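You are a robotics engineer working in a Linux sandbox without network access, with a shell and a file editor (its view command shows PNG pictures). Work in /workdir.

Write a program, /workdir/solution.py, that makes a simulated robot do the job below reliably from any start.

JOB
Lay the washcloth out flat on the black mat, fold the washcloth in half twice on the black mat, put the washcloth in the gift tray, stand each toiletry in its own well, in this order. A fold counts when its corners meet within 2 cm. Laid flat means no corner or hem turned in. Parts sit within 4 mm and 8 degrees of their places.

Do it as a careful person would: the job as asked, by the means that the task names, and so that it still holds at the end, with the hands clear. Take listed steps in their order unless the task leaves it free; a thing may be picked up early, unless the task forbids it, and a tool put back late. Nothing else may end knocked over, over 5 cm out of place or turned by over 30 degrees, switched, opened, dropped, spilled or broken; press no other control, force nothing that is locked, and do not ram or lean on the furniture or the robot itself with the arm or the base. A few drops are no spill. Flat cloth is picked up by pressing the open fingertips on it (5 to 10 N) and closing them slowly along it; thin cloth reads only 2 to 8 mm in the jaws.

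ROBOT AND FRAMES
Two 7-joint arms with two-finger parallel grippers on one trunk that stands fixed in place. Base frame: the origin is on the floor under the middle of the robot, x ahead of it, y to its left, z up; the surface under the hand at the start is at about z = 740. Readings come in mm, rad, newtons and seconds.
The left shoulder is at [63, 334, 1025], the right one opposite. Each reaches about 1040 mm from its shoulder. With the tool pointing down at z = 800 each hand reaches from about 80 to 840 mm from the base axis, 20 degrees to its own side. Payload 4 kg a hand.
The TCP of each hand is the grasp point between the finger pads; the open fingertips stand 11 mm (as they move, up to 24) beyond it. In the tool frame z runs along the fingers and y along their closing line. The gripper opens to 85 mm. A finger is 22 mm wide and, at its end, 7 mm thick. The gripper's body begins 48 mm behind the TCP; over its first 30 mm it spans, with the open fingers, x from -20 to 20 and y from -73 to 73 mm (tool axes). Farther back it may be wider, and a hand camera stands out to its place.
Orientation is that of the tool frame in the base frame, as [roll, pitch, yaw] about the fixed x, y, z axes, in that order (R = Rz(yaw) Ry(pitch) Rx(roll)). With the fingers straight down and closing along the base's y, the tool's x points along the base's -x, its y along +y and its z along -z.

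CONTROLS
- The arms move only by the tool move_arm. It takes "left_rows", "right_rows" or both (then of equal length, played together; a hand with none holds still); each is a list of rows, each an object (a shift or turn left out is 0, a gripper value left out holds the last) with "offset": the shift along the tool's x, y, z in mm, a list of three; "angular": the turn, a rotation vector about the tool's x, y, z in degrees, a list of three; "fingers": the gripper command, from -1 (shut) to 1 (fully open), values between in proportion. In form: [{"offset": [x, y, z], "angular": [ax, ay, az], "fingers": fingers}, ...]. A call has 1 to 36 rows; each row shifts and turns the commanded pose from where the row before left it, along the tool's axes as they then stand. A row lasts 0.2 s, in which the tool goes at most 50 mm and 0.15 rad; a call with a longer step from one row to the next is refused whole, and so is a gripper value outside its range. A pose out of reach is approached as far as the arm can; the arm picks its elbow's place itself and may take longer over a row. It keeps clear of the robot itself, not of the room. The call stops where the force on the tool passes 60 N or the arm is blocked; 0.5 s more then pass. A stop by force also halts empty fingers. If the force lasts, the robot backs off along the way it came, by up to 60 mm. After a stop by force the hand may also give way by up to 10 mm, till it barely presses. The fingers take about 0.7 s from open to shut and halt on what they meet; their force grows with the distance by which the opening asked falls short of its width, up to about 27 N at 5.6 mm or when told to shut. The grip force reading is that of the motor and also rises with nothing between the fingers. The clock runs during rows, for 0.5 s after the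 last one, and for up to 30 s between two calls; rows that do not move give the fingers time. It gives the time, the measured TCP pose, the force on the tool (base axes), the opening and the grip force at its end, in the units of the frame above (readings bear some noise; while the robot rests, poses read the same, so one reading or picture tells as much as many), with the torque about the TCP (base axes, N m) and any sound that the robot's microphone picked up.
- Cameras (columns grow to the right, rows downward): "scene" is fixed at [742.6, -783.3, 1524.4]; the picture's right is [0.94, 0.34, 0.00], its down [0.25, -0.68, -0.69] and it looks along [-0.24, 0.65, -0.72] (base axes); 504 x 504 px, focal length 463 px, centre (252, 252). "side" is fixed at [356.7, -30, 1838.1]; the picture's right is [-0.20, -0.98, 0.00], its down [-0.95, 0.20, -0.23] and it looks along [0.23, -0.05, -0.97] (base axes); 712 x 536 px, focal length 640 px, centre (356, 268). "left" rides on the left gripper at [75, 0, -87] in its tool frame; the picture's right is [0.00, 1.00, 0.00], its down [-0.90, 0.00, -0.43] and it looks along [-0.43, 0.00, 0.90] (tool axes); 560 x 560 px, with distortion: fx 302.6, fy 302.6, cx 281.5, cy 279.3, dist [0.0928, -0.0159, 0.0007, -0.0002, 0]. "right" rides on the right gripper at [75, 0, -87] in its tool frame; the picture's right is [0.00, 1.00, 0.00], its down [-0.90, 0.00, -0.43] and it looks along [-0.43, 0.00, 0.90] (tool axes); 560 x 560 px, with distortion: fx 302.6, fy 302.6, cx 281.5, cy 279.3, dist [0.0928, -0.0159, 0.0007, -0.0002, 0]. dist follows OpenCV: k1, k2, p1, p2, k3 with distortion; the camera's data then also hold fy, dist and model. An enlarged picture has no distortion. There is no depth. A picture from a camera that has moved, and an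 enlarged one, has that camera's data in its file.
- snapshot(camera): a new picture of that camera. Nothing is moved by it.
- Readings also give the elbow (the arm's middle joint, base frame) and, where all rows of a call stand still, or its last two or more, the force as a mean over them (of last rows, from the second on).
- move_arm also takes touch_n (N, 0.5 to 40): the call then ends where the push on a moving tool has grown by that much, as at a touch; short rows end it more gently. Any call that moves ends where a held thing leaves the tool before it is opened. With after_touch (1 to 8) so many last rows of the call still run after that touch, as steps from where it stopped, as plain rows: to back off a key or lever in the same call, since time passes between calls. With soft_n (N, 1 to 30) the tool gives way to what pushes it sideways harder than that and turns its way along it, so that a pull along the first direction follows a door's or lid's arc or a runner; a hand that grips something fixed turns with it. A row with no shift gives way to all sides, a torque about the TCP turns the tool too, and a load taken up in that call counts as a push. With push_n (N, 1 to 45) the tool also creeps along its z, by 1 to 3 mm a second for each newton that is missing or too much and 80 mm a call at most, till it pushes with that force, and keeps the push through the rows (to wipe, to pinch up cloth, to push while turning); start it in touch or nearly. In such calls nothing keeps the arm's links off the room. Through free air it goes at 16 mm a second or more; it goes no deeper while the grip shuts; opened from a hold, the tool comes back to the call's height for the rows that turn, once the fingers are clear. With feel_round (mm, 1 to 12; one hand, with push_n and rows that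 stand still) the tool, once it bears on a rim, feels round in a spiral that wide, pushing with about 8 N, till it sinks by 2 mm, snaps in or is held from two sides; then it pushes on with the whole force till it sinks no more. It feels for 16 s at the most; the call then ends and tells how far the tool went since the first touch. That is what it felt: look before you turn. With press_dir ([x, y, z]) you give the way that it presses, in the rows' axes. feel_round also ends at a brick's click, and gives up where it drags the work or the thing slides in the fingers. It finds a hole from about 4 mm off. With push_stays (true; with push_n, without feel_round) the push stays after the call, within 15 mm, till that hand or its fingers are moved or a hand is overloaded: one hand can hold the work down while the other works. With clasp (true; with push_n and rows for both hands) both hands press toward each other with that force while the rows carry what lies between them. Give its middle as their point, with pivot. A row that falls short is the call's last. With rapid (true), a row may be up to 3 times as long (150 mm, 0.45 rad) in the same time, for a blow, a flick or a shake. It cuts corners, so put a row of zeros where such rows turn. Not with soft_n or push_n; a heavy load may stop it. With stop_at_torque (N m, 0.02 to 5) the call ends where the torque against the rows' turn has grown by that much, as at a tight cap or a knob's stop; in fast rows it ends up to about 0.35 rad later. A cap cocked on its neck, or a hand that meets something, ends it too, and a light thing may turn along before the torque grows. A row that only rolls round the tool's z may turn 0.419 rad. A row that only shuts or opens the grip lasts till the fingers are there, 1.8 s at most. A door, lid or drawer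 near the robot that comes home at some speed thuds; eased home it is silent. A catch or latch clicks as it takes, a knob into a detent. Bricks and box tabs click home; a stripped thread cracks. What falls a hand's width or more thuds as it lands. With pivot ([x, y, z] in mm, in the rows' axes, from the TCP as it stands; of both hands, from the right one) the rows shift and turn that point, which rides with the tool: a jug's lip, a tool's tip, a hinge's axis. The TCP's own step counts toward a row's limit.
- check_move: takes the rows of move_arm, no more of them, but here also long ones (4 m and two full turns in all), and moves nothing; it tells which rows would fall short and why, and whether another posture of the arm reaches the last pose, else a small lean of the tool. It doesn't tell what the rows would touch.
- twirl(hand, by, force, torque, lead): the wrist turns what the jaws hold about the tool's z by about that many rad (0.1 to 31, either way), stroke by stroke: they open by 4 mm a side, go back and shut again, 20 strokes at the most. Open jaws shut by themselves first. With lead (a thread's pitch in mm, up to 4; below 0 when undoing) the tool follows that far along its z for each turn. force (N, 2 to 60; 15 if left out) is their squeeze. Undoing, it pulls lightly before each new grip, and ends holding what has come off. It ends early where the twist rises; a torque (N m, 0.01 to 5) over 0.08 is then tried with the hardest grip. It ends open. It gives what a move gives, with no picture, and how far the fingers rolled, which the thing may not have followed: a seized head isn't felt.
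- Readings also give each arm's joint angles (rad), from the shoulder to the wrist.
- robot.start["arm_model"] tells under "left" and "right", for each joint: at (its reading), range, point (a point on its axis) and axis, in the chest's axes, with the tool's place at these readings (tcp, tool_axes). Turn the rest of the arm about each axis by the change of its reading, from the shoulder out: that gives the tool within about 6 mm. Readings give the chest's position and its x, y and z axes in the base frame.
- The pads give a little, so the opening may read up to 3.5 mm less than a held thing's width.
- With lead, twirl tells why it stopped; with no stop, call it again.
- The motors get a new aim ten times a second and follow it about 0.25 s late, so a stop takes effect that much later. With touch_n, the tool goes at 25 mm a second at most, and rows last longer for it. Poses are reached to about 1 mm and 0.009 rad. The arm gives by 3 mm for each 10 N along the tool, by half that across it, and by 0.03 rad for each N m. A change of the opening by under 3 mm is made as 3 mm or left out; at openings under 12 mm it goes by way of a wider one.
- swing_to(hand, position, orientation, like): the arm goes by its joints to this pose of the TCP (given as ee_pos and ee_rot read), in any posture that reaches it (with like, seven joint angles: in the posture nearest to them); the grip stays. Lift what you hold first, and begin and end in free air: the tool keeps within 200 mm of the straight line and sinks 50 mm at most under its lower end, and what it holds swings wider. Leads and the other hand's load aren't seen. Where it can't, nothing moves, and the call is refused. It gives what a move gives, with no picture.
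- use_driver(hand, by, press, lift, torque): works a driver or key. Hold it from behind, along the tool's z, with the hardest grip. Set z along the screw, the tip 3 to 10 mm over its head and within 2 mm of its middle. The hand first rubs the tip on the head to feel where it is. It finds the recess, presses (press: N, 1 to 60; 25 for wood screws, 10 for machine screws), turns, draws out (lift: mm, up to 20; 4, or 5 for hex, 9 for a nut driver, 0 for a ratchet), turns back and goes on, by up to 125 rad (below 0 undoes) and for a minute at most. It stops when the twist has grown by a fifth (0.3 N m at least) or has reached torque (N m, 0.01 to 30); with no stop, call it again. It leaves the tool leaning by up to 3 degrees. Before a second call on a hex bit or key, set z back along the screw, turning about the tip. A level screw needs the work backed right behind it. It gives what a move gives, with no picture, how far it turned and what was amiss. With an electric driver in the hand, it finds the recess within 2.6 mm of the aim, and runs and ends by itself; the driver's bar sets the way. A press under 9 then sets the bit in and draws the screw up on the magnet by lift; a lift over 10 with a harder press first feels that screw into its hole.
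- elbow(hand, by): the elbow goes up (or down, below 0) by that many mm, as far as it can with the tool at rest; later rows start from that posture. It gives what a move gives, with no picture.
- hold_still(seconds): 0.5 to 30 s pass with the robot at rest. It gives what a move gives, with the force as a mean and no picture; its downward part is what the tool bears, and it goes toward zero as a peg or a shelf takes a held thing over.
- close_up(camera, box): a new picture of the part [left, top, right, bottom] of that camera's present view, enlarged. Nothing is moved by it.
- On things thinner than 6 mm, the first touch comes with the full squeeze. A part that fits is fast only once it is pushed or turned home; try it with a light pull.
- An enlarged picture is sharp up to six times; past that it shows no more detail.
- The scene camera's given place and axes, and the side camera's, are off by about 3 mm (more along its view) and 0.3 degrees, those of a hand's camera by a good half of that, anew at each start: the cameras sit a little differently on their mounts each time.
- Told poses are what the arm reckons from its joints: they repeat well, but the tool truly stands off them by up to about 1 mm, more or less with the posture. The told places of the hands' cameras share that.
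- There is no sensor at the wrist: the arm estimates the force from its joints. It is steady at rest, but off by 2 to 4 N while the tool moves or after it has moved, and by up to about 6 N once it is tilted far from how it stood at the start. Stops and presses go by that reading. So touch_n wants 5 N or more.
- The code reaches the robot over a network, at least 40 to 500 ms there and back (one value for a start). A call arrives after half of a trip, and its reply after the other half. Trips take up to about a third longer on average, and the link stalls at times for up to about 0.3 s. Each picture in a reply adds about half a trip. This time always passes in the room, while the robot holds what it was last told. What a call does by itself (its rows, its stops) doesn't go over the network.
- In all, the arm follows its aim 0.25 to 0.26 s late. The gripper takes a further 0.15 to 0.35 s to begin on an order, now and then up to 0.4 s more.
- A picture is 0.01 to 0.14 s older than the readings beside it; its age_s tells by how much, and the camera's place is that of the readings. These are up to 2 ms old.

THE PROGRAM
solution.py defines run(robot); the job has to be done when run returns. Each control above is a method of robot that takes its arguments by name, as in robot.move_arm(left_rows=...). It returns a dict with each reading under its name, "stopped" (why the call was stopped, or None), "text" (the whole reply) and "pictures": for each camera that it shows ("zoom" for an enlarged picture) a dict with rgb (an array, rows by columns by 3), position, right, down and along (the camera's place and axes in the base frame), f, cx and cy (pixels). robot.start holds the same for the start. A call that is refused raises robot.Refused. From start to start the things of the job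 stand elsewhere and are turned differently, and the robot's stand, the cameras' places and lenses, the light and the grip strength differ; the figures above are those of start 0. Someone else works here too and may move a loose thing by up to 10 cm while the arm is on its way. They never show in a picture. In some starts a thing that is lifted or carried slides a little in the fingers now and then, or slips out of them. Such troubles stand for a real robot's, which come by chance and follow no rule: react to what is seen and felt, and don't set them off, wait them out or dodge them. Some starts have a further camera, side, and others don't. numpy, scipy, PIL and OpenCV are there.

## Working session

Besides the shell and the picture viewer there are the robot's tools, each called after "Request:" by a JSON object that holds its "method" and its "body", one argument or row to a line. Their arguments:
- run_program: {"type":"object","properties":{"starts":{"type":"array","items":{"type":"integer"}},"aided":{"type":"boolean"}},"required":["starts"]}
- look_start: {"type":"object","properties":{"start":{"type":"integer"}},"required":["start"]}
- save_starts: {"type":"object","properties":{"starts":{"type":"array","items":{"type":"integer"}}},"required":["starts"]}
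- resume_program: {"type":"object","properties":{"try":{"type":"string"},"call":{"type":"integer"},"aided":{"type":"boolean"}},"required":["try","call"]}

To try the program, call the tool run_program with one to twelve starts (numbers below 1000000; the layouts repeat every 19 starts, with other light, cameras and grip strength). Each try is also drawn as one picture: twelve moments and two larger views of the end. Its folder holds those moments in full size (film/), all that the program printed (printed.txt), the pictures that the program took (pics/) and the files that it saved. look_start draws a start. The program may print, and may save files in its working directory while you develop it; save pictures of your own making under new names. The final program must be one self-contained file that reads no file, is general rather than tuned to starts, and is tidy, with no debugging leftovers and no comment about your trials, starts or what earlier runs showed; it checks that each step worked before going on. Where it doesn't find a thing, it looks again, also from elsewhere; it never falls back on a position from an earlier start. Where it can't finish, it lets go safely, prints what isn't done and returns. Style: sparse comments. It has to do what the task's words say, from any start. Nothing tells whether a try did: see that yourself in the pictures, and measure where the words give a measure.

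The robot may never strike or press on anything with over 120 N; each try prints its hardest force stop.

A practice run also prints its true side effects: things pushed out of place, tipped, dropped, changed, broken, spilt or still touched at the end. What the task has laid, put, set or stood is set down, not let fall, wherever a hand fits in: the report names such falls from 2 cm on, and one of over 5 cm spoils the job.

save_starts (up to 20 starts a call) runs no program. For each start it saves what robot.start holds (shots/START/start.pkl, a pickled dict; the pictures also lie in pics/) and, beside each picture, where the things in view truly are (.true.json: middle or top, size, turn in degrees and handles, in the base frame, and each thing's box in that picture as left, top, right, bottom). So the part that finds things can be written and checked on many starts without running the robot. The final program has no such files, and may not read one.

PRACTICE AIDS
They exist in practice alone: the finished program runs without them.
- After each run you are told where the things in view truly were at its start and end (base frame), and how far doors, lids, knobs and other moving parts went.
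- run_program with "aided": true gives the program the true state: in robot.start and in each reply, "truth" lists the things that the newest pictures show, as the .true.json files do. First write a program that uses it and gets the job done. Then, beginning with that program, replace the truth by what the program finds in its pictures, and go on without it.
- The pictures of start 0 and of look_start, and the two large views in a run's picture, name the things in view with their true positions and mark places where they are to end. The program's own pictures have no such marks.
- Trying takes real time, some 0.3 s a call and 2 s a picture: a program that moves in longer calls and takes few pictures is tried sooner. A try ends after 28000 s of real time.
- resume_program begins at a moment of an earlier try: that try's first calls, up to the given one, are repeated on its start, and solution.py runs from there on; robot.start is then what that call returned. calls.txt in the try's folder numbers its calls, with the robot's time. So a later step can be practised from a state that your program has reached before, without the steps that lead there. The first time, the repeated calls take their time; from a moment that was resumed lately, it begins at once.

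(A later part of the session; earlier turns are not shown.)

View /workdir/dev/m_side.png

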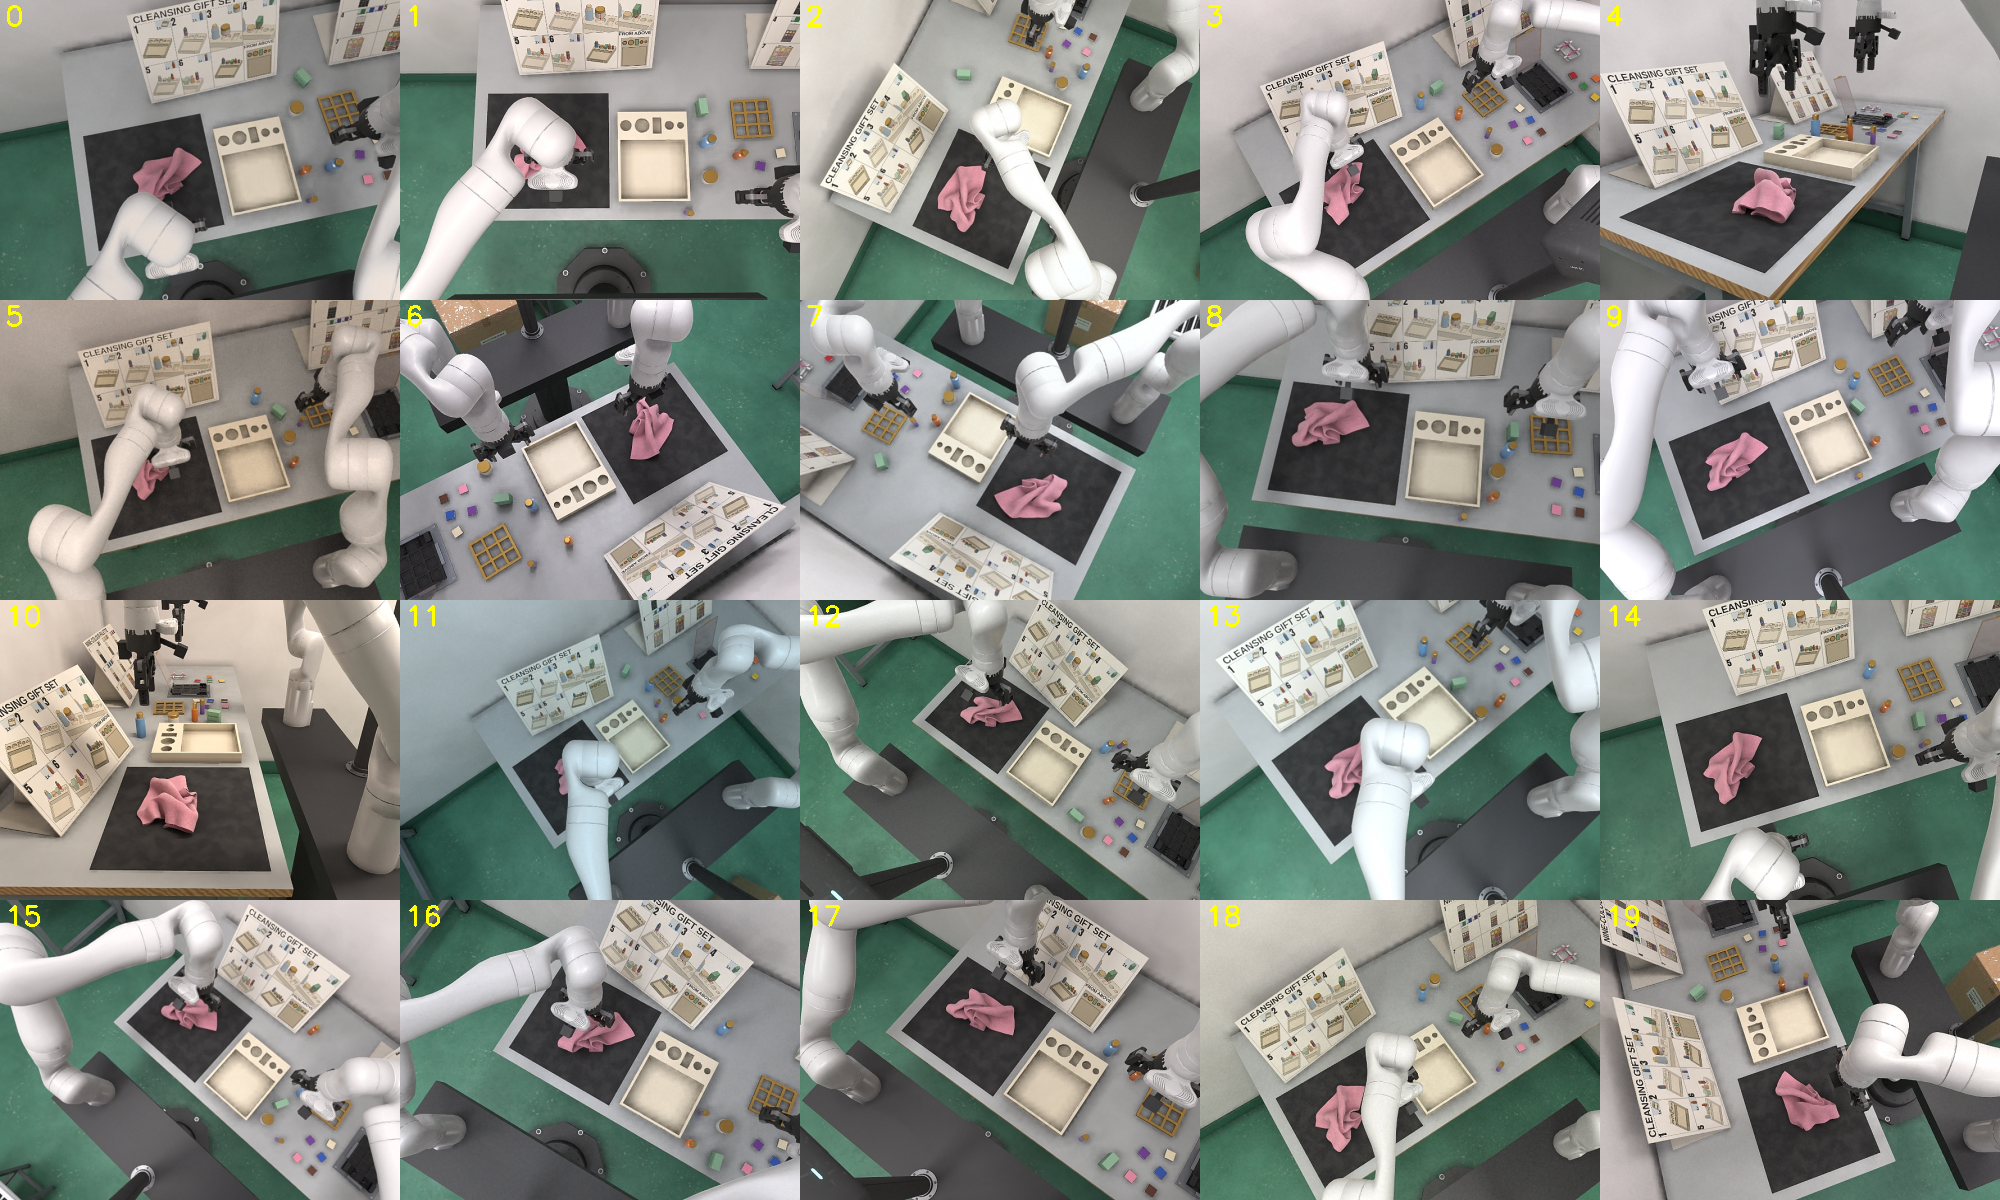

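View /workdir/dev/m_left.png

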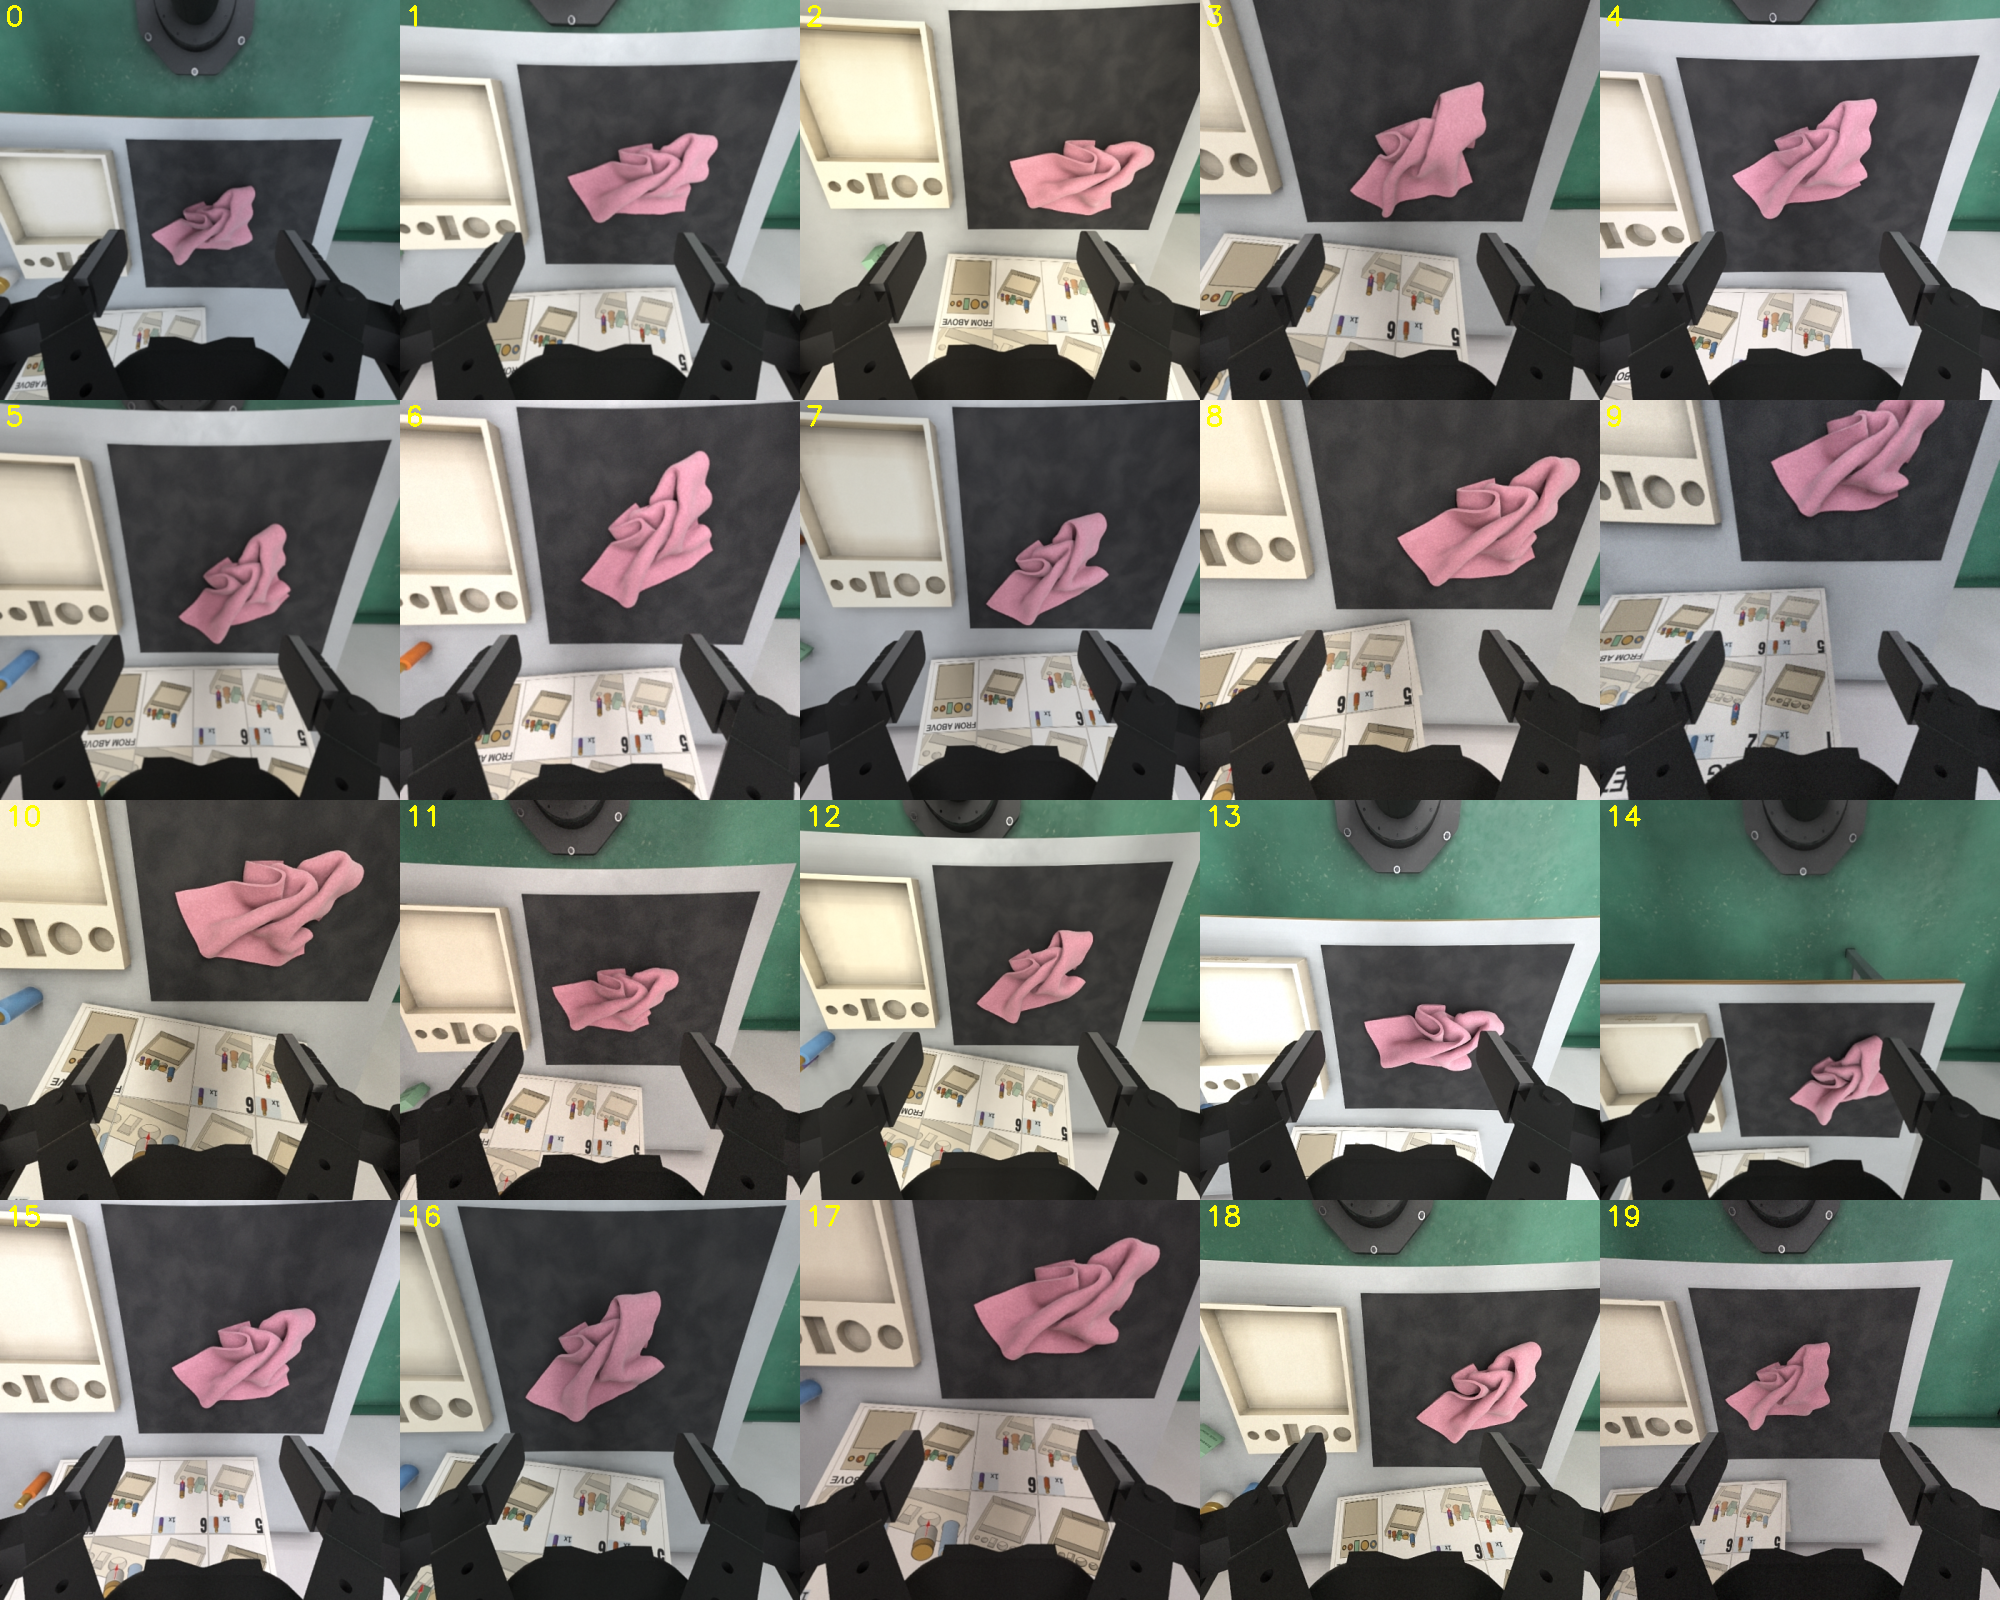

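View /workdir/dev/m_scene.png

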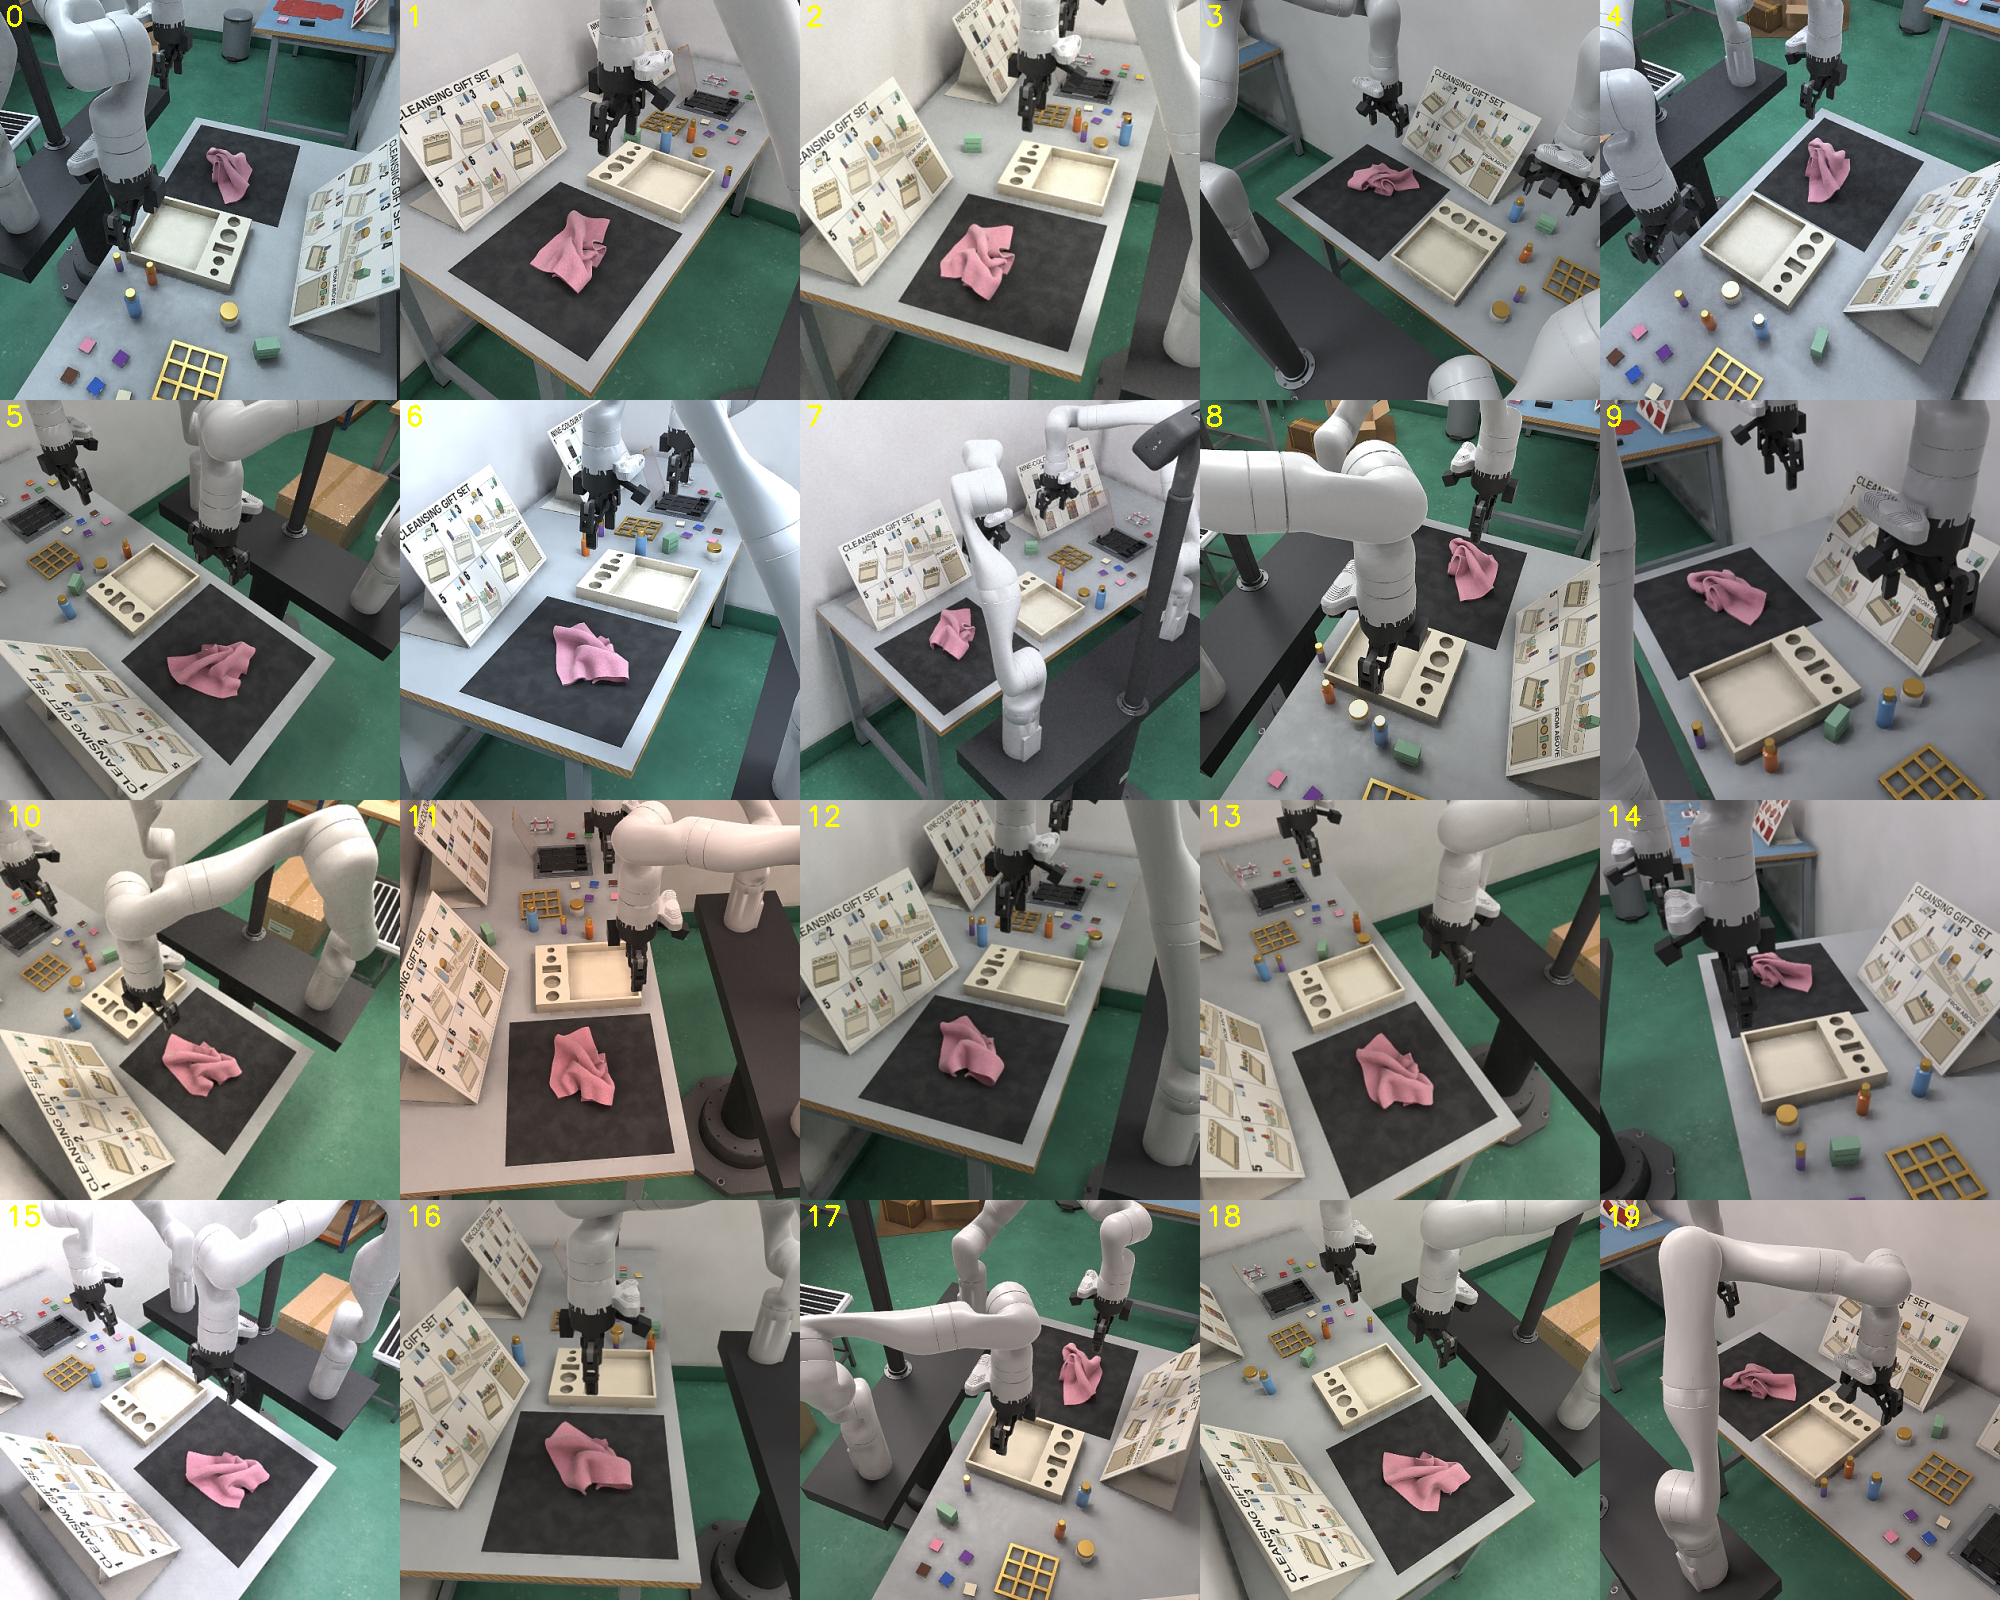

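```bash
cd /workdir; cat > dev/ov2.py <<'E'
import pickle,json,glob,numpy as np,cv2
for s in range(20):
    T={}
    for f in glob.glob(f'shots/{s}/pics/*.true.json'):
        for t in json.load(open(f))['things']:
            t.pop('box',None)
            T[t['name']+('_top' if 'top' in t else '')]=t
    print(s,T['gift tray']['centre'],T.get('black mat_top'),T.get('leaflet'))
E
python3 dev/ov2.py
```

```text
0 [526.0, -240.0, 758.0] None None
1 [576.0, -140.0, 758.0] None None
2 [426.0, -90.0, 758.0] {'name': 'black mat', 'top': [451.0, 230.0, 742.0], 'size': [380.0, 360.0], 'yaw': -90.0} {'name': 'leaflet', 'centre': [802.0, 196.0, 873.0], 'size': [420.0, 193.0, 265.0], 'yaw': -93.0, 'tilt': 0, 'foot_top_z': [740.0, 1005.0]}
3 [426.0, -90.0, 758.0] {'name': 'black mat', 'top': [451.0, 230.0, 742.0], 'size': [380.0, 360.0], 'yaw': -90.0} {'name': 'leaflet', 'centre': [775.0, 94.0, 873.0], 'size': [420.0, 193.0, 265.0], 'yaw': -98.0, 'tilt': 0, 'foot_top_z': [740.0, 1005.0]}
4 [576.0, -190.0, 758.0] {'name': 'black mat', 'top': [601.0, 130.0, 742.0], 'size': [380.0, 360.0], 'yaw': -90.0} None
5 [476.0, -190.0, 758.0] {'name': 'black mat', 'top': [501.0, 130.0, 742.0], 'size': [380.0, 360.0], 'yaw': -90.0} {'name': 'leaflet', 'centre': [811.0, 56.0, 873.0], 'size': [420.0, 193.0, 265.0], 'yaw': -88.0, 'tilt': 0, 'foot_top_z': [740.0, 1005.0]}
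6 [526.0, -140.0, 758.0] {'name': 'black mat', 'top': [551.0, 180.0, 742.0], 'size': [380.0, 360.0], 'yaw': -90.0} {'name': 'leaflet', 'centre': [900.0, 45.0, 873.0], 'size': [420.0, 193.0, 265.0], 'yaw': -86.0, 'tilt': 0, 'foot_top_z': [740.0, 1005.0]}
7 [426.0, -90.0, 758.0] {'name': 'black mat', 'top': [451.0, 230.0, 742.0], 'size': [380.0, 360.0], 'yaw': -90.0} None
8 [426.0, -90.0, 758.0] {'name': 'black mat', 'top': [451.0, 230.0, 742.0], 'size': [380.0, 360.0], 'yaw': -90.0} {'name': 'leaflet', 'centre': [781.0, -19.0, 873.0], 'size': [420.0, 193.0, 265.0], 'yaw': -81.0, 'tilt': 0, 'foot_top_z': [740.0, 1005.0]}
9 [376.0, -190.0, 758.0] {'name': 'black mat', 'top': [401.0, 130.0, 742.0], 'size': [380.0, 360.0], 'yaw': -90.0} {'name': 'leaflet', 'centre': [739.0, -102.0, 873.0], 'size': [420.0, 193.0, 265.0], 'yaw': -88.0, 'tilt': 0, 'foot_top_z': [740.0, 1005.0]}
10 [426.0, -140.0, 758.0] {'name': 'black mat', 'top': [451.0, 180.0, 742.0], 'size': [380.0, 360.0], 'yaw': -90.0} {'name': 'leaflet', 'centre': [769.0, 58.0, 873.0], 'size': [420.0, 193.0, 265.0], 'yaw': -102.0, 'tilt': 0, 'foot_top_z': [740.0, 1005.0]}
11 [526.0, -140.0, 758.0] {'name': 'black mat', 'top': [551.0, 180.0, 742.0], 'size': [380.0, 360.0], 'yaw': -90.0} None
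12 [476.0, -90.0, 758.0] None {'name': 'leaflet', 'centre': [810.0, 90.0, 873.0], 'size': [420.0, 193.0, 265.0], 'yaw': -103.0, 'tilt': 0, 'foot_top_z': [740.0, 1005.0]}
13 [526.0, -240.0, 758.0] {'name': 'black mat', 'top': [551.0, 80.0, 742.0], 'size': [380.0, 360.0], 'yaw': -90.0} None
14 [626.0, -290.0, 758.0] {'name': 'black mat', 'top': [651.0, 30.0, 742.0], 'size': [380.0, 360.0], 'yaw': -90.0} None
15 [476.0, -40.0, 758.0] {'name': 'black mat', 'top': [501.0, 280.0, 742.0], 'size': [380.0, 360.0], 'yaw': -90.0} {'name': 'leaflet', 'centre': [837.0, 132.0, 873.0], 'size': [420.0, 193.0, 265.0], 'yaw': -90.0, 'tilt': 0, 'foot_top_z': [740.0, 1005.0]}
16 [526.0, -190.0, 758.0] None {'name': 'leaflet', 'centre': [858.0, 12.0, 873.0], 'size': [420.0, 193.0, 265.0], 'yaw': -100.0, 'tilt': 0, 'foot_top_z': [740.0, 1005.0]}
17 [426.0, -140.0, 758.0] {'name': 'black mat', 'top': [451.0, 180.0, 742.0], 'size': [380.0, 360.0], 'yaw': -90.0} {'name': 'leaflet', 'centre': [750.0, 51.0, 873.0], 'size': [420.0, 193.0, 265.0], 'yaw': -95.0, 'tilt': 0, 'foot_top_z': [740.0, 1005.0]}
18 [526.0, -90.0, 758.0] {'name': 'black mat', 'top': [551.0, 230.0, 742.0], 'size': [380.0, 360.0], 'yaw': -90.0} None
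19 [526.0, -240.0, 758.0] {'name': 'black mat', 'top': [551.0, 80.0, 742.0], 'size': [380.0, 360.0], 'yaw': -90.0} None
```

```bash
cd /workdir; cat > dev/base.py <<'E'
import time, pickle
import numpy as np, cv2
from scipy.spatial.transform import Rotation as Rot

def down(yaw=0.0, tilt=0.0, roll=0.0):
    """Fingers down; yaw about base z; tilt about tool y, roll about tool x (degrees)."""
    return (Rot.from_euler('z', yaw, degrees=True).as_matrix() @ np.diag([-1.0, 1.0, -1.0])
            @ Rot.from_euler('y', tilt, degrees=True).as_matrix() @ Rot.from_euler('x', roll, degrees=True).as_matrix())

class Bot:
    def __init__(s, robot):
        s.r = robot
        s.last = robot.start
        s.n = 0
    def pos(s, h): return np.array(s.last[h + '_ee_pos'], float)
    def rot(s, h): return Rot.from_euler('xyz', s.last[h + '_ee_rot']).as_matrix()
    def upd(s, rep):
        s.last = {**s.last, **rep}
        return rep
    def rows(s, h, poses):
        p, R = s.pos(h), s.rot(h)
        out = []
        for q, Q, g in poses:
            row = {'offset': (R.T @ (q - p)).tolist(), 'angular': Rot.from_matrix(R.T @ Q).as_rotvec(degrees=True).tolist()}
            if g is not None: row['fingers'] = float(np.clip(g / 42.5 - 1, -1, 1))
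            out.append(row); p, R = q, Q
        return out
    def line(s, h, q, Q=None, g=None, step=40, n=None, frm=None):
        p, R = frm if frm else (s.pos(h), s.rot(h))
        q = np.array(q, float); Q = R if Q is None else Q
        rv = Rot.from_matrix(R.T @ Q).as_rotvec()
        n = n or max(1, int(np.ceil(np.linalg.norm(q - p) / step)), int(np.ceil(np.linalg.norm(rv) / 0.13)))
        return [(p + (q - p) * k / n, R @ Rot.from_rotvec(rv * k / n).as_matrix(), g) for k in range(1, n + 1)]
    def play(s, paths, **kw):
        n = max(len(p) for p in paths.values())
        paths = {h: p + [p[-1]] * (n - len(p)) for h, p in paths.items()}
        for i in range(0, n, 36):
            rep = s.upd(s.r.move_arm(**{h + '_rows': s.rows(h, p[i:i + 36]) for h, p in paths.items()}, **kw))
            if rep['stopped']: print('STOP', rep['stopped']); break
        return rep
    def go(s, h, q, Q=None, g=None, step=40, n=None, **kw):
        return s.play({h: s.line(h, q, Q, g, step, n)}, **kw)
    def snap(s, c):
        rep = s.upd(s.r.snapshot(camera=c))
        return rep['pictures'][c]
    def truth(s, name, key='centre'):
        for t in s.last.get('truth', []) if isinstance(s.last.get('truth'), list) else s.last['truth']['things']:
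            if t['name'] == name and key in t: return t
    def st(s, h, tag=''):
        L = s.last
        print(tag, 't', L['t'], h, L[h + '_ee_pos'], L[h + '_ee_rot'], 'F', L[h + '_force'], 'w', L[h + '_width'], 'gf', L[h + '_gripper_force'], 'stop', L['stopped'])
E
cat > dev/e1.py <<'E'
def run(robot):
    b = Bot(robot)
    print(dir(robot)); print(robot.start.keys()); print(str(robot.start['truth'])[:500])
    t=time.time()
    rep = b.go('left', [600, 80, 1000], down(0, 15))
    print(time.time()-t, rep.keys(), list(rep['pictures']), rep['text']); print(str(rep.get('truth'))[:300])
    t=time.time(); rep=robot.snapshot(camera='left'); print(time.time()-t, rep.keys(), rep['text'][:600])
    t=time.time(); rep=robot.close_up(camera='left', box=[140,100,420,380]); print(time.time()-t, rep['text'][:600], {k:(v if k!='rgb' else v.shape) for k,v in rep['pictures']['zoom'].items()})
    rep=robot.close_up(camera='side', box=[220,0,510,190])
    rep = b.go('right', [640, -240, 900], down(0, 20))
    b.snap('right')
    print(robot.check_move(left_rows=[{'offset':[-600,0,0]}]))
    t=time.time(); rep=robot.hold_still(seconds=5); print('hold',time.time()-t, rep['text'])
E
cat dev/base.py dev/e1.py > solution.py
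```

```text
(no output)
```

Request:
{"method": "run_program", "body": {
  "starts": [0],
  "aided": true
}}

```text
start 0: the program ran to its end; ended at 13 s after 8 calls; force stops 0; side effects: none; picture: runs/002_start0/film.png
truly, at the start (base frame, mm): washcloth middle [533.0, 50.0, 768.0], its own corners [[538.0, 116.0, 749.0], [492.0, 31.0, 745.0], [572.0, -81.0, 745.0], [579.0, 120.0, 745.0]], 29% lying open; gift tray top [486.0, -240.0, 746.0], turned -90.0 degrees; toner bottle middle [477.0, -466.0, 785.0], turned 88.0 degrees; cream jar middle [679.0, -408.0, 760.0], turned 4.0 degrees; soap carton middle [774.0, -454.0, 765.0], turned -64.0 degrees; serum bottle middle [480.0, -380.0, 778.0], turned -102.0 degrees; balm stick middle [390.0, -376.0, 771.0], turned -16.0 degrees; purple colour pan middle [496.0, -570.0, 744.0], turned -103.0 degrees; pink colour pan middle [416.0, -570.0, 744.0], turned -96.0 degrees; gold grid middle [646.0, -555.0, 744.0], turned -87.0 degrees; gift tray middle [526.0, -240.0, 758.0], turned -90.0 degrees; blue colour pan middle [476.0, -635.0, 744.0], turned -103.0 degrees; cream colour pan middle [536.0, -635.0, 744.0], turned -81.0 degrees; brown colour pan middle [416.0, -635.0, 744.0], turned -93.0 degrees; palette lid middle [681.0, -770.0, 839.0], turned to 112.0 degrees (shut 0.0, open 112.0); palette case middle [573.0, -770.0, 754.0], turned -90.0 degrees
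truly, at the end (base frame, mm): washcloth middle [533.0, 50.0, 768.0], its own corners [[538.0, 116.0, 749.0], [492.0, 31.0, 745.0], [572.0, -81.0, 745.0], [579.0, 120.0, 745.0]], 29% lying open; black mat top [551.0, 80.0, 742.0], turned -90.0 degrees; gift tray top [486.0, -240.0, 746.0], turned -90.0 degrees; toner bottle middle [477.0, -466.0, 785.0], turned 88.0 degrees; cream jar middle [679.0, -408.0, 760.0], turned 4.0 degrees; soap carton middle [774.0, -454.0, 765.0], turned -64.0 degrees; serum bottle middle [480.0, -380.0, 778.0], turned -102.0 degrees; balm stick middle [390.0, -376.0, 771.0], turned -16.0 degrees; gift tray middle [526.0, -240.0, 758.0], turned -90.0 degrees; leaflet middle [898.0, -168.0, 873.0], turned -88.0 degrees; gold grid middle [646.0, -555.0, 744.0], turned -87.0 degrees; purple colour pan middle [496.0, -570.0, 744.0], turned -103.0 degrees; pink colour pan middle [416.0, -570.0, 744.0], turned -96.0 degrees; cream colour pan middle [536.0, -635.0, 744.0], turned -81.0 degrees
truly, parts that move: palette lid turns from 0 (shut) to 112 (open) degrees: 112 at the start, 112 to 112 on the way, 112 at the end
], 'size': [380.0, 360.0], 'yaw': -90.0}, {'name': 'gift tray', 'top': [486.0, -240.0, 746.0], 'size': [194.0, 176.0], 'yaw': -90.0}, {'name': 'toner bottle', 'centre': [477.0, -466.0, 785.0], 'size': [32.0, 32.0, 90.0], 'yaw': 88.0, 'tilt': 0, 'foot_top_z': [740.0, 830.0]}, {'name': 'cream jar', 'centre': [679.0, -408.0, 760.0], 'size': [42.0, 42.0, 40.0], 'yaw': 4.0, 'tilt': 0, 'foot_top_z': [740.0, 780.0]}, {'name': 'soap carton', 'centre': [774.0, -454.0, 765.0], 'size': [24.0, 48.0, 50.0], 'yaw': -64.0, 'tilt': 0, 'foot_top_z': [740.0, 790.0]}, {'name': 'serum bottle', 'centre': [480.0, -380.0, 778.0], 'size': [25.0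, 25.0, 76.0], 'yaw': -102.0, 'tilt': 0, 'foot_top_z': [740.0, 816.0]}, {'name': 'balm stick', 'centre': [390.0, -376.0, 771.0], 'size': [18.0, 18.0, 62.0], 'yaw': -16.0, 'tilt': 0, 'foot_top_z': [740.0, 802.0]}, {'name': 'gift tray', 'centre': [526.0, -240.0, 758.0], 'size': [210.0, 270.0, 36.0], 'yaw': -90.0, 'tilt': 0, 'foot_top_z': [740.0, 776.0]}, {'name': 'leaflet', 'centre': [898.0, -168.0, 873.0], 'size': [420.0, 193.0, 265.0], 'yaw': -88.0, 'tilt': 0, 'foot_top_z': [740.0, 1005.0]}, {'name': 'gold grid', 'centre': [646.0, -555.0, 744.0], 'size': [122.0, 122.0, 8.0], 'yaw': -87.0, 'tilt': 0, 'foot_top_z': [740.0, 748.0]}, {'name': 'purple colour pan', 'centre': [496.0, -570.0, 744.0], 'size': [28.0, 28.0, 8.0], 'yaw': -103.0, 'tilt': 0, 'foot_top_z': [740.0, 748.0]}, {'name': 'pink colour pan', 'centre': [416.0, -570.0, 744.0], 'size': [28.0, 28.0, 8.0], 'yaw': -96.0, 'tilt': 0, 'foot_top_z': [740.0, 748.0]}, {'name': 'cream colour pan', 'centre': [536.0, -635.0, 744.0], 'size': [28.0, 28.0, 8.0], 'yaw': -81.0, 'tilt': 0, 'foot_top_z': [740.0, 748.0]}], 'pictures': {}}
hold 4.632753849029541 t: 12.8
left_ee_pos: [599.7, 79.3, 999.9]
left_ee_rot: [3.142, -0.258, 3.141]
left_force: [1.5, 0.8, -2.1]
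left_mean force: [1.53, 0.76, -2.13]
left_torque: [-0.19, 0.24, 0.03]
left_width: 85.1
left_gripper_force: 0.2
left_joint angles: [0.367, 1.019, -0.093, 0.382, -0.03, 1.977, 2.71]
left_elbow: [396.1, 206.9, 1244.9]
right_ee_pos: [639.2, -239.8, 900.3]
right_ee_rot: [-3.142, -0.347, -3.14]
right_force: [-0.6, -0.5, -0.5]
right_mean force: [-0.68, -0.54, -0.46]
right_torque: [-0.02, -0.03, -0.07]
right_width: 85.1
right_gripper_force: 0.0
right_joint angles: [0.304, 1.152, 0.785, 0.548, -0.675, 1.929, -3.06]
right_elbow: [431.1, -222.1, 1192.0]
chest position: [0.1, 0.1, 1024.8]
chest axes: [[1.0, 0.0, 0.0], [0.0, 1.0, 0.0], [0.0, 0.0, 1.0]]
```

```bash
cd /workdir; ls -R runs | head -60; cut -c1-900 runs/002_start0/printed.txt | head -120; cat runs/002_start0/calls.txt | cut -c1-200
```

```text
runs:
002_start0

runs/002_start0:
calls.txt
film
film.png
pics
printed.txt
solution.py

runs/002_start0/film:
00_0s.png
01_0s.png
02_6s.png
03_6s.png
04_6s.png
05_6s.png
06_13s.png
07_13s.png
08_13s.png
09_13s.png
10_13s.png
11_13s.png

runs/002_start0/pics:
000_left.json
000_left.png
000_right.json
000_right.png
000_scene.json
000_scene.png
000_side.json
000_side.png
002_left.json
002_left.png
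003_zoom.json
003_zoom.png
004_zoom.json
004_zoom.png
007_right.json
007_right.png
['Refused', '__class__', '__delattr__', '__dict__', '__dir__', '__doc__', '__eq__', '__firstlineno__', '__format__', '__ge__', '__getattr__', '__getattribute__', '__getstate__', '__gt__', '__hash__', '__init__', '__init_subclass__', '__le__', '__lt__', '__module__', '__ne__', '__new__', '__reduce__', '__reduce_ex__', '__repr__', '__setattr__', '__sizeof__', '__static_attributes__', '__str__', '__subclasshook__', '__weakref__', '_answer', '_n', 'start']
dict_keys(['stopped', 'text', 't', 'left_ee_pos', 'left_ee_rot', 'left_force', 'left_torque', 'left_width', 'left_gripper_force', 'left_joint angles', 'left_elbow', 'right_ee_pos', 'right_ee_rot', 'right_force', 'right_torque', 'right_width', 'right_gripper_force', 'right_joint angles', 'right_elbow', 'chest position', 'chest axes', 'truth', 'pictures', 'arm_model'])
[{'name': 'washcloth', 'centre': [533.0, 50.0, 768.0], 'corners': [[455.0, 121.0, 757.0], [572.0, -81.0, 745.0], [621.0, -20.0, 783.0], [571.0, 128.0, 763.0]], 'top_z': 807.0, 'own_corners': [[538.0, 116.0, 749.0], [492.0, 31.0, 745.0], [572.0, -81.0, 745.0], [579.0, 120.0, 745.0]], 'lies_open': 0.29}, {'name': 'gift tray', 'top': [486.0, -240.0, 746.0], 'size': [194.0, 176.0], 'yaw': -90.0}, {'name': 'toner bottle', 'centre': [477.0, -466.0, 785.0], 'size': [32.0, 32.0, 90.0], 'yaw': 88.0, 'til
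2.0341060161590576 dict_keys(['stopped', 'text', 't', 'left_ee_pos', 'left_ee_rot', 'left_force', 'left_torque', 'left_width', 'left_gripper_force', 'left_joint angles', 'left_elbow', 'right_ee_pos', 'right_ee_rot', 'right_force', 'right_torque', 'right_width', 'right_gripper_force', 'right_joint angles', 'right_elbow', "left joints allow a turn about the tool's z of", 'chest position', 'chest axes', 'truth', 'pictures']) [] t: 2.2
left_ee_pos: [599.9, 79.4, 1000.1]
left_ee_rot: [-3.138, -0.26, 3.14]
left_force: [0.9, -0.2, -1.8]
left_torque: [-0.11, 0.18, 0.05]
left_width: 85.1
left_gripper_force: 0.0
left_joint angles: [0.365, 1.023, -0.093, 0.377, -0.031, 1.979, 2.71]
left_elbow: [397.1, 207.0, 1245.0]
right_ee_pos: [503.9, -433.1, 1024.2]
right_ee_rot: [3.142, 0.0, -3.14]
right_force: [0.5, 0.1, -0.3]
right_torque: [-0.04, 0.1, 0.14]
right_width: 85.1
right_gripper_force: 0.1
right_joint angles: [0.41, 0.494, 1.018, 1.494, -0.422, 1.389, -2.51]
right_elbow: [250.0, -256.1, 1392.9]
left joints allow a turn about the tool's z of: [0.349, -5.934]
chest position: [0.1, 0.1, 1024.8]
chest axes: [[1.0, 0.0, 0.0], [0.0, 1.0, 0.0], [0.0, 0.0, 1.0]]
[{'name': 'washcloth', 'centre': [533.0, 50.0, 768.0], 'corners': [[455.0, 121.0, 757.0], [572.0, -81.0, 745.0], [621.0, -20.0, 783.0], [571.0, 128.0, 763.0]], 'top_z': 807.0, 'own_corners': [[538.0, 116.0, 749.0], [492.0, 31.0, 745.0], [572.0, -81.0, 745.0], [579.0, 120.0, 745.0]], 'lies_open': 0.2
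1.3899788856506348 dict_keys(['stopped', 'text', 'taken', 'truth', 'pictures']) taken
1.1060700416564941 2.04 times; it has an f, cx and cy of its own {'position': array([ 549.5,   79.9, 1103.9]), 'right': array([ 0.003,  1.   , -0.001]), 'down': array([ 0.9826, -0.0028,  0.1853]), 'along': array([ 0.1853, -0.0015, -0.9826]), 'f': 617.1, 'cx': 282.8, 'cy': 356.1, 'age_s': 0.031, 'rgb': (560, 560, 3)}
{'stopped': None, 'text': 'left hand would fall short: row 1 (row 1: joint 6 at its end (1 is at the shoulder); short by 588.0 mm and 0.0 rad; no clear posture reaches the last pose from here)', 'left hand would fall short': 'row 1 (row 1: joint 6 at its end (1 is at the shoulder); short by 588.0 mm and 0.0 rad; no clear posture reaches the last pose from here)', 'truth': [{'name': 'washcloth', 'centre': [533.0, 50.0, 768.0], 'corners': [[455.0, 121.0, 757.0], [572.0, -81.0, 745.0], [621.0, -20.0, 783.0], [571.0, 128.0, 763.0]], 'top_z': 807.0, 'own_corners': [[538.0, 116.0, 749.0], [492.0, 31.0, 745.0], [572.0, -81.0, 745.0], [579.0, 120.0, 745.0]], 'lies_open': 0.29}, {'name': 'black mat', 'top': [551.0, 80.0, 742.0], 'size': [380.0, 360.0], 'yaw': -90.0}, {'name': 'gift tray', 'top': [486.0, -240.0, 746.0], 'size': [194.0, 176.0], 'yaw': -90.0}, {'name': 'toner bottle', 'centre': [477
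hold 4.632753849029541 t: 12.8
left_ee_pos: [599.7, 79.3, 999.9]
left_ee_rot: [3.142, -0.258, 3.141]
left_force: [1.5, 0.8, -2.1]
left_mean force: [1.53, 0.76, -2.13]
left_torque: [-0.19, 0.24, 0.03]
left_width: 85.1
left_gripper_force: 0.2
left_joint angles: [0.367, 1.019, -0.093, 0.382, -0.03, 1.977, 2.71]
left_elbow: [396.1, 206.9, 1244.9]
right_ee_pos: [639.2, -239.8, 900.3]
right_ee_rot: [-3.142, -0.347, -3.14]
right_force: [-0.6, -0.5, -0.5]
right_mean force: [-0.68, -0.54, -0.46]
right_torque: [-0.02, -0.03, -0.07]
right_width: 85.1
right_gripper_force: 0.0
right_joint angles: [0.304, 1.152, 0.785, 0.548, -0.675, 1.929, -3.06]
right_elbow: [431.1, -222.1, 1192.0]
chest position: [0.1, 0.1, 1024.8]
chest axes: [[1.0, 0.0, 0.0], [0.0, 1.0, 0.0], [0.0, 0.0, 1.0]]
1 2.2 s move_arm
2 2.5 s snapshot
3 3.0 s close_up
4 3.5 s close_up
5 6.1 s move_arm
6 6.5 s snapshot
7 7.0 s check_move
8 12.8 s hold_still
```

```bash
cd /workdir; cat > dev/tile.py <<'E'
import sys,cv2,numpy as np,glob,os
# tile.py out cols size files...
out,cols,sz=sys.argv[1],int(sys.argv[2]),int(sys.argv[3])
ims=[]
for f in sys.argv[4:]:
    im=cv2.imread(f); k=sz/max(im.shape[:2]); im=cv2.resize(im,None,fx=k,fy=k,interpolation=cv2.INTER_AREA if k<1 else cv2.INTER_CUBIC)
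    c=np.zeros((sz,sz,3),np.uint8); c[:im.shape[0],:im.shape[1]]=im[:sz,:sz]
    p=f.split('/'); lab=(p[1].split('_start')[-1]+':' if p[0]=='runs' else '')+os.path.basename(f)[:-4]
    cv2.putText(c,lab,(3,14),0,0.5,(0,0,0),3); cv2.putText(c,lab,(3,14),0,0.5,(0,255,255),1); ims.append(c)
while len(ims)%cols: ims.append(np.zeros((sz,sz,3),np.uint8))
cv2.imwrite(out,np.vstack([np.hstack(ims[i:i+cols]) for i in range(0,len(ims),cols)]))
E
python3 dev/tile.py dev/v.png 2 560 runs/002_start0/pics/00[2-7]*.png
```

```text
(no output)
```

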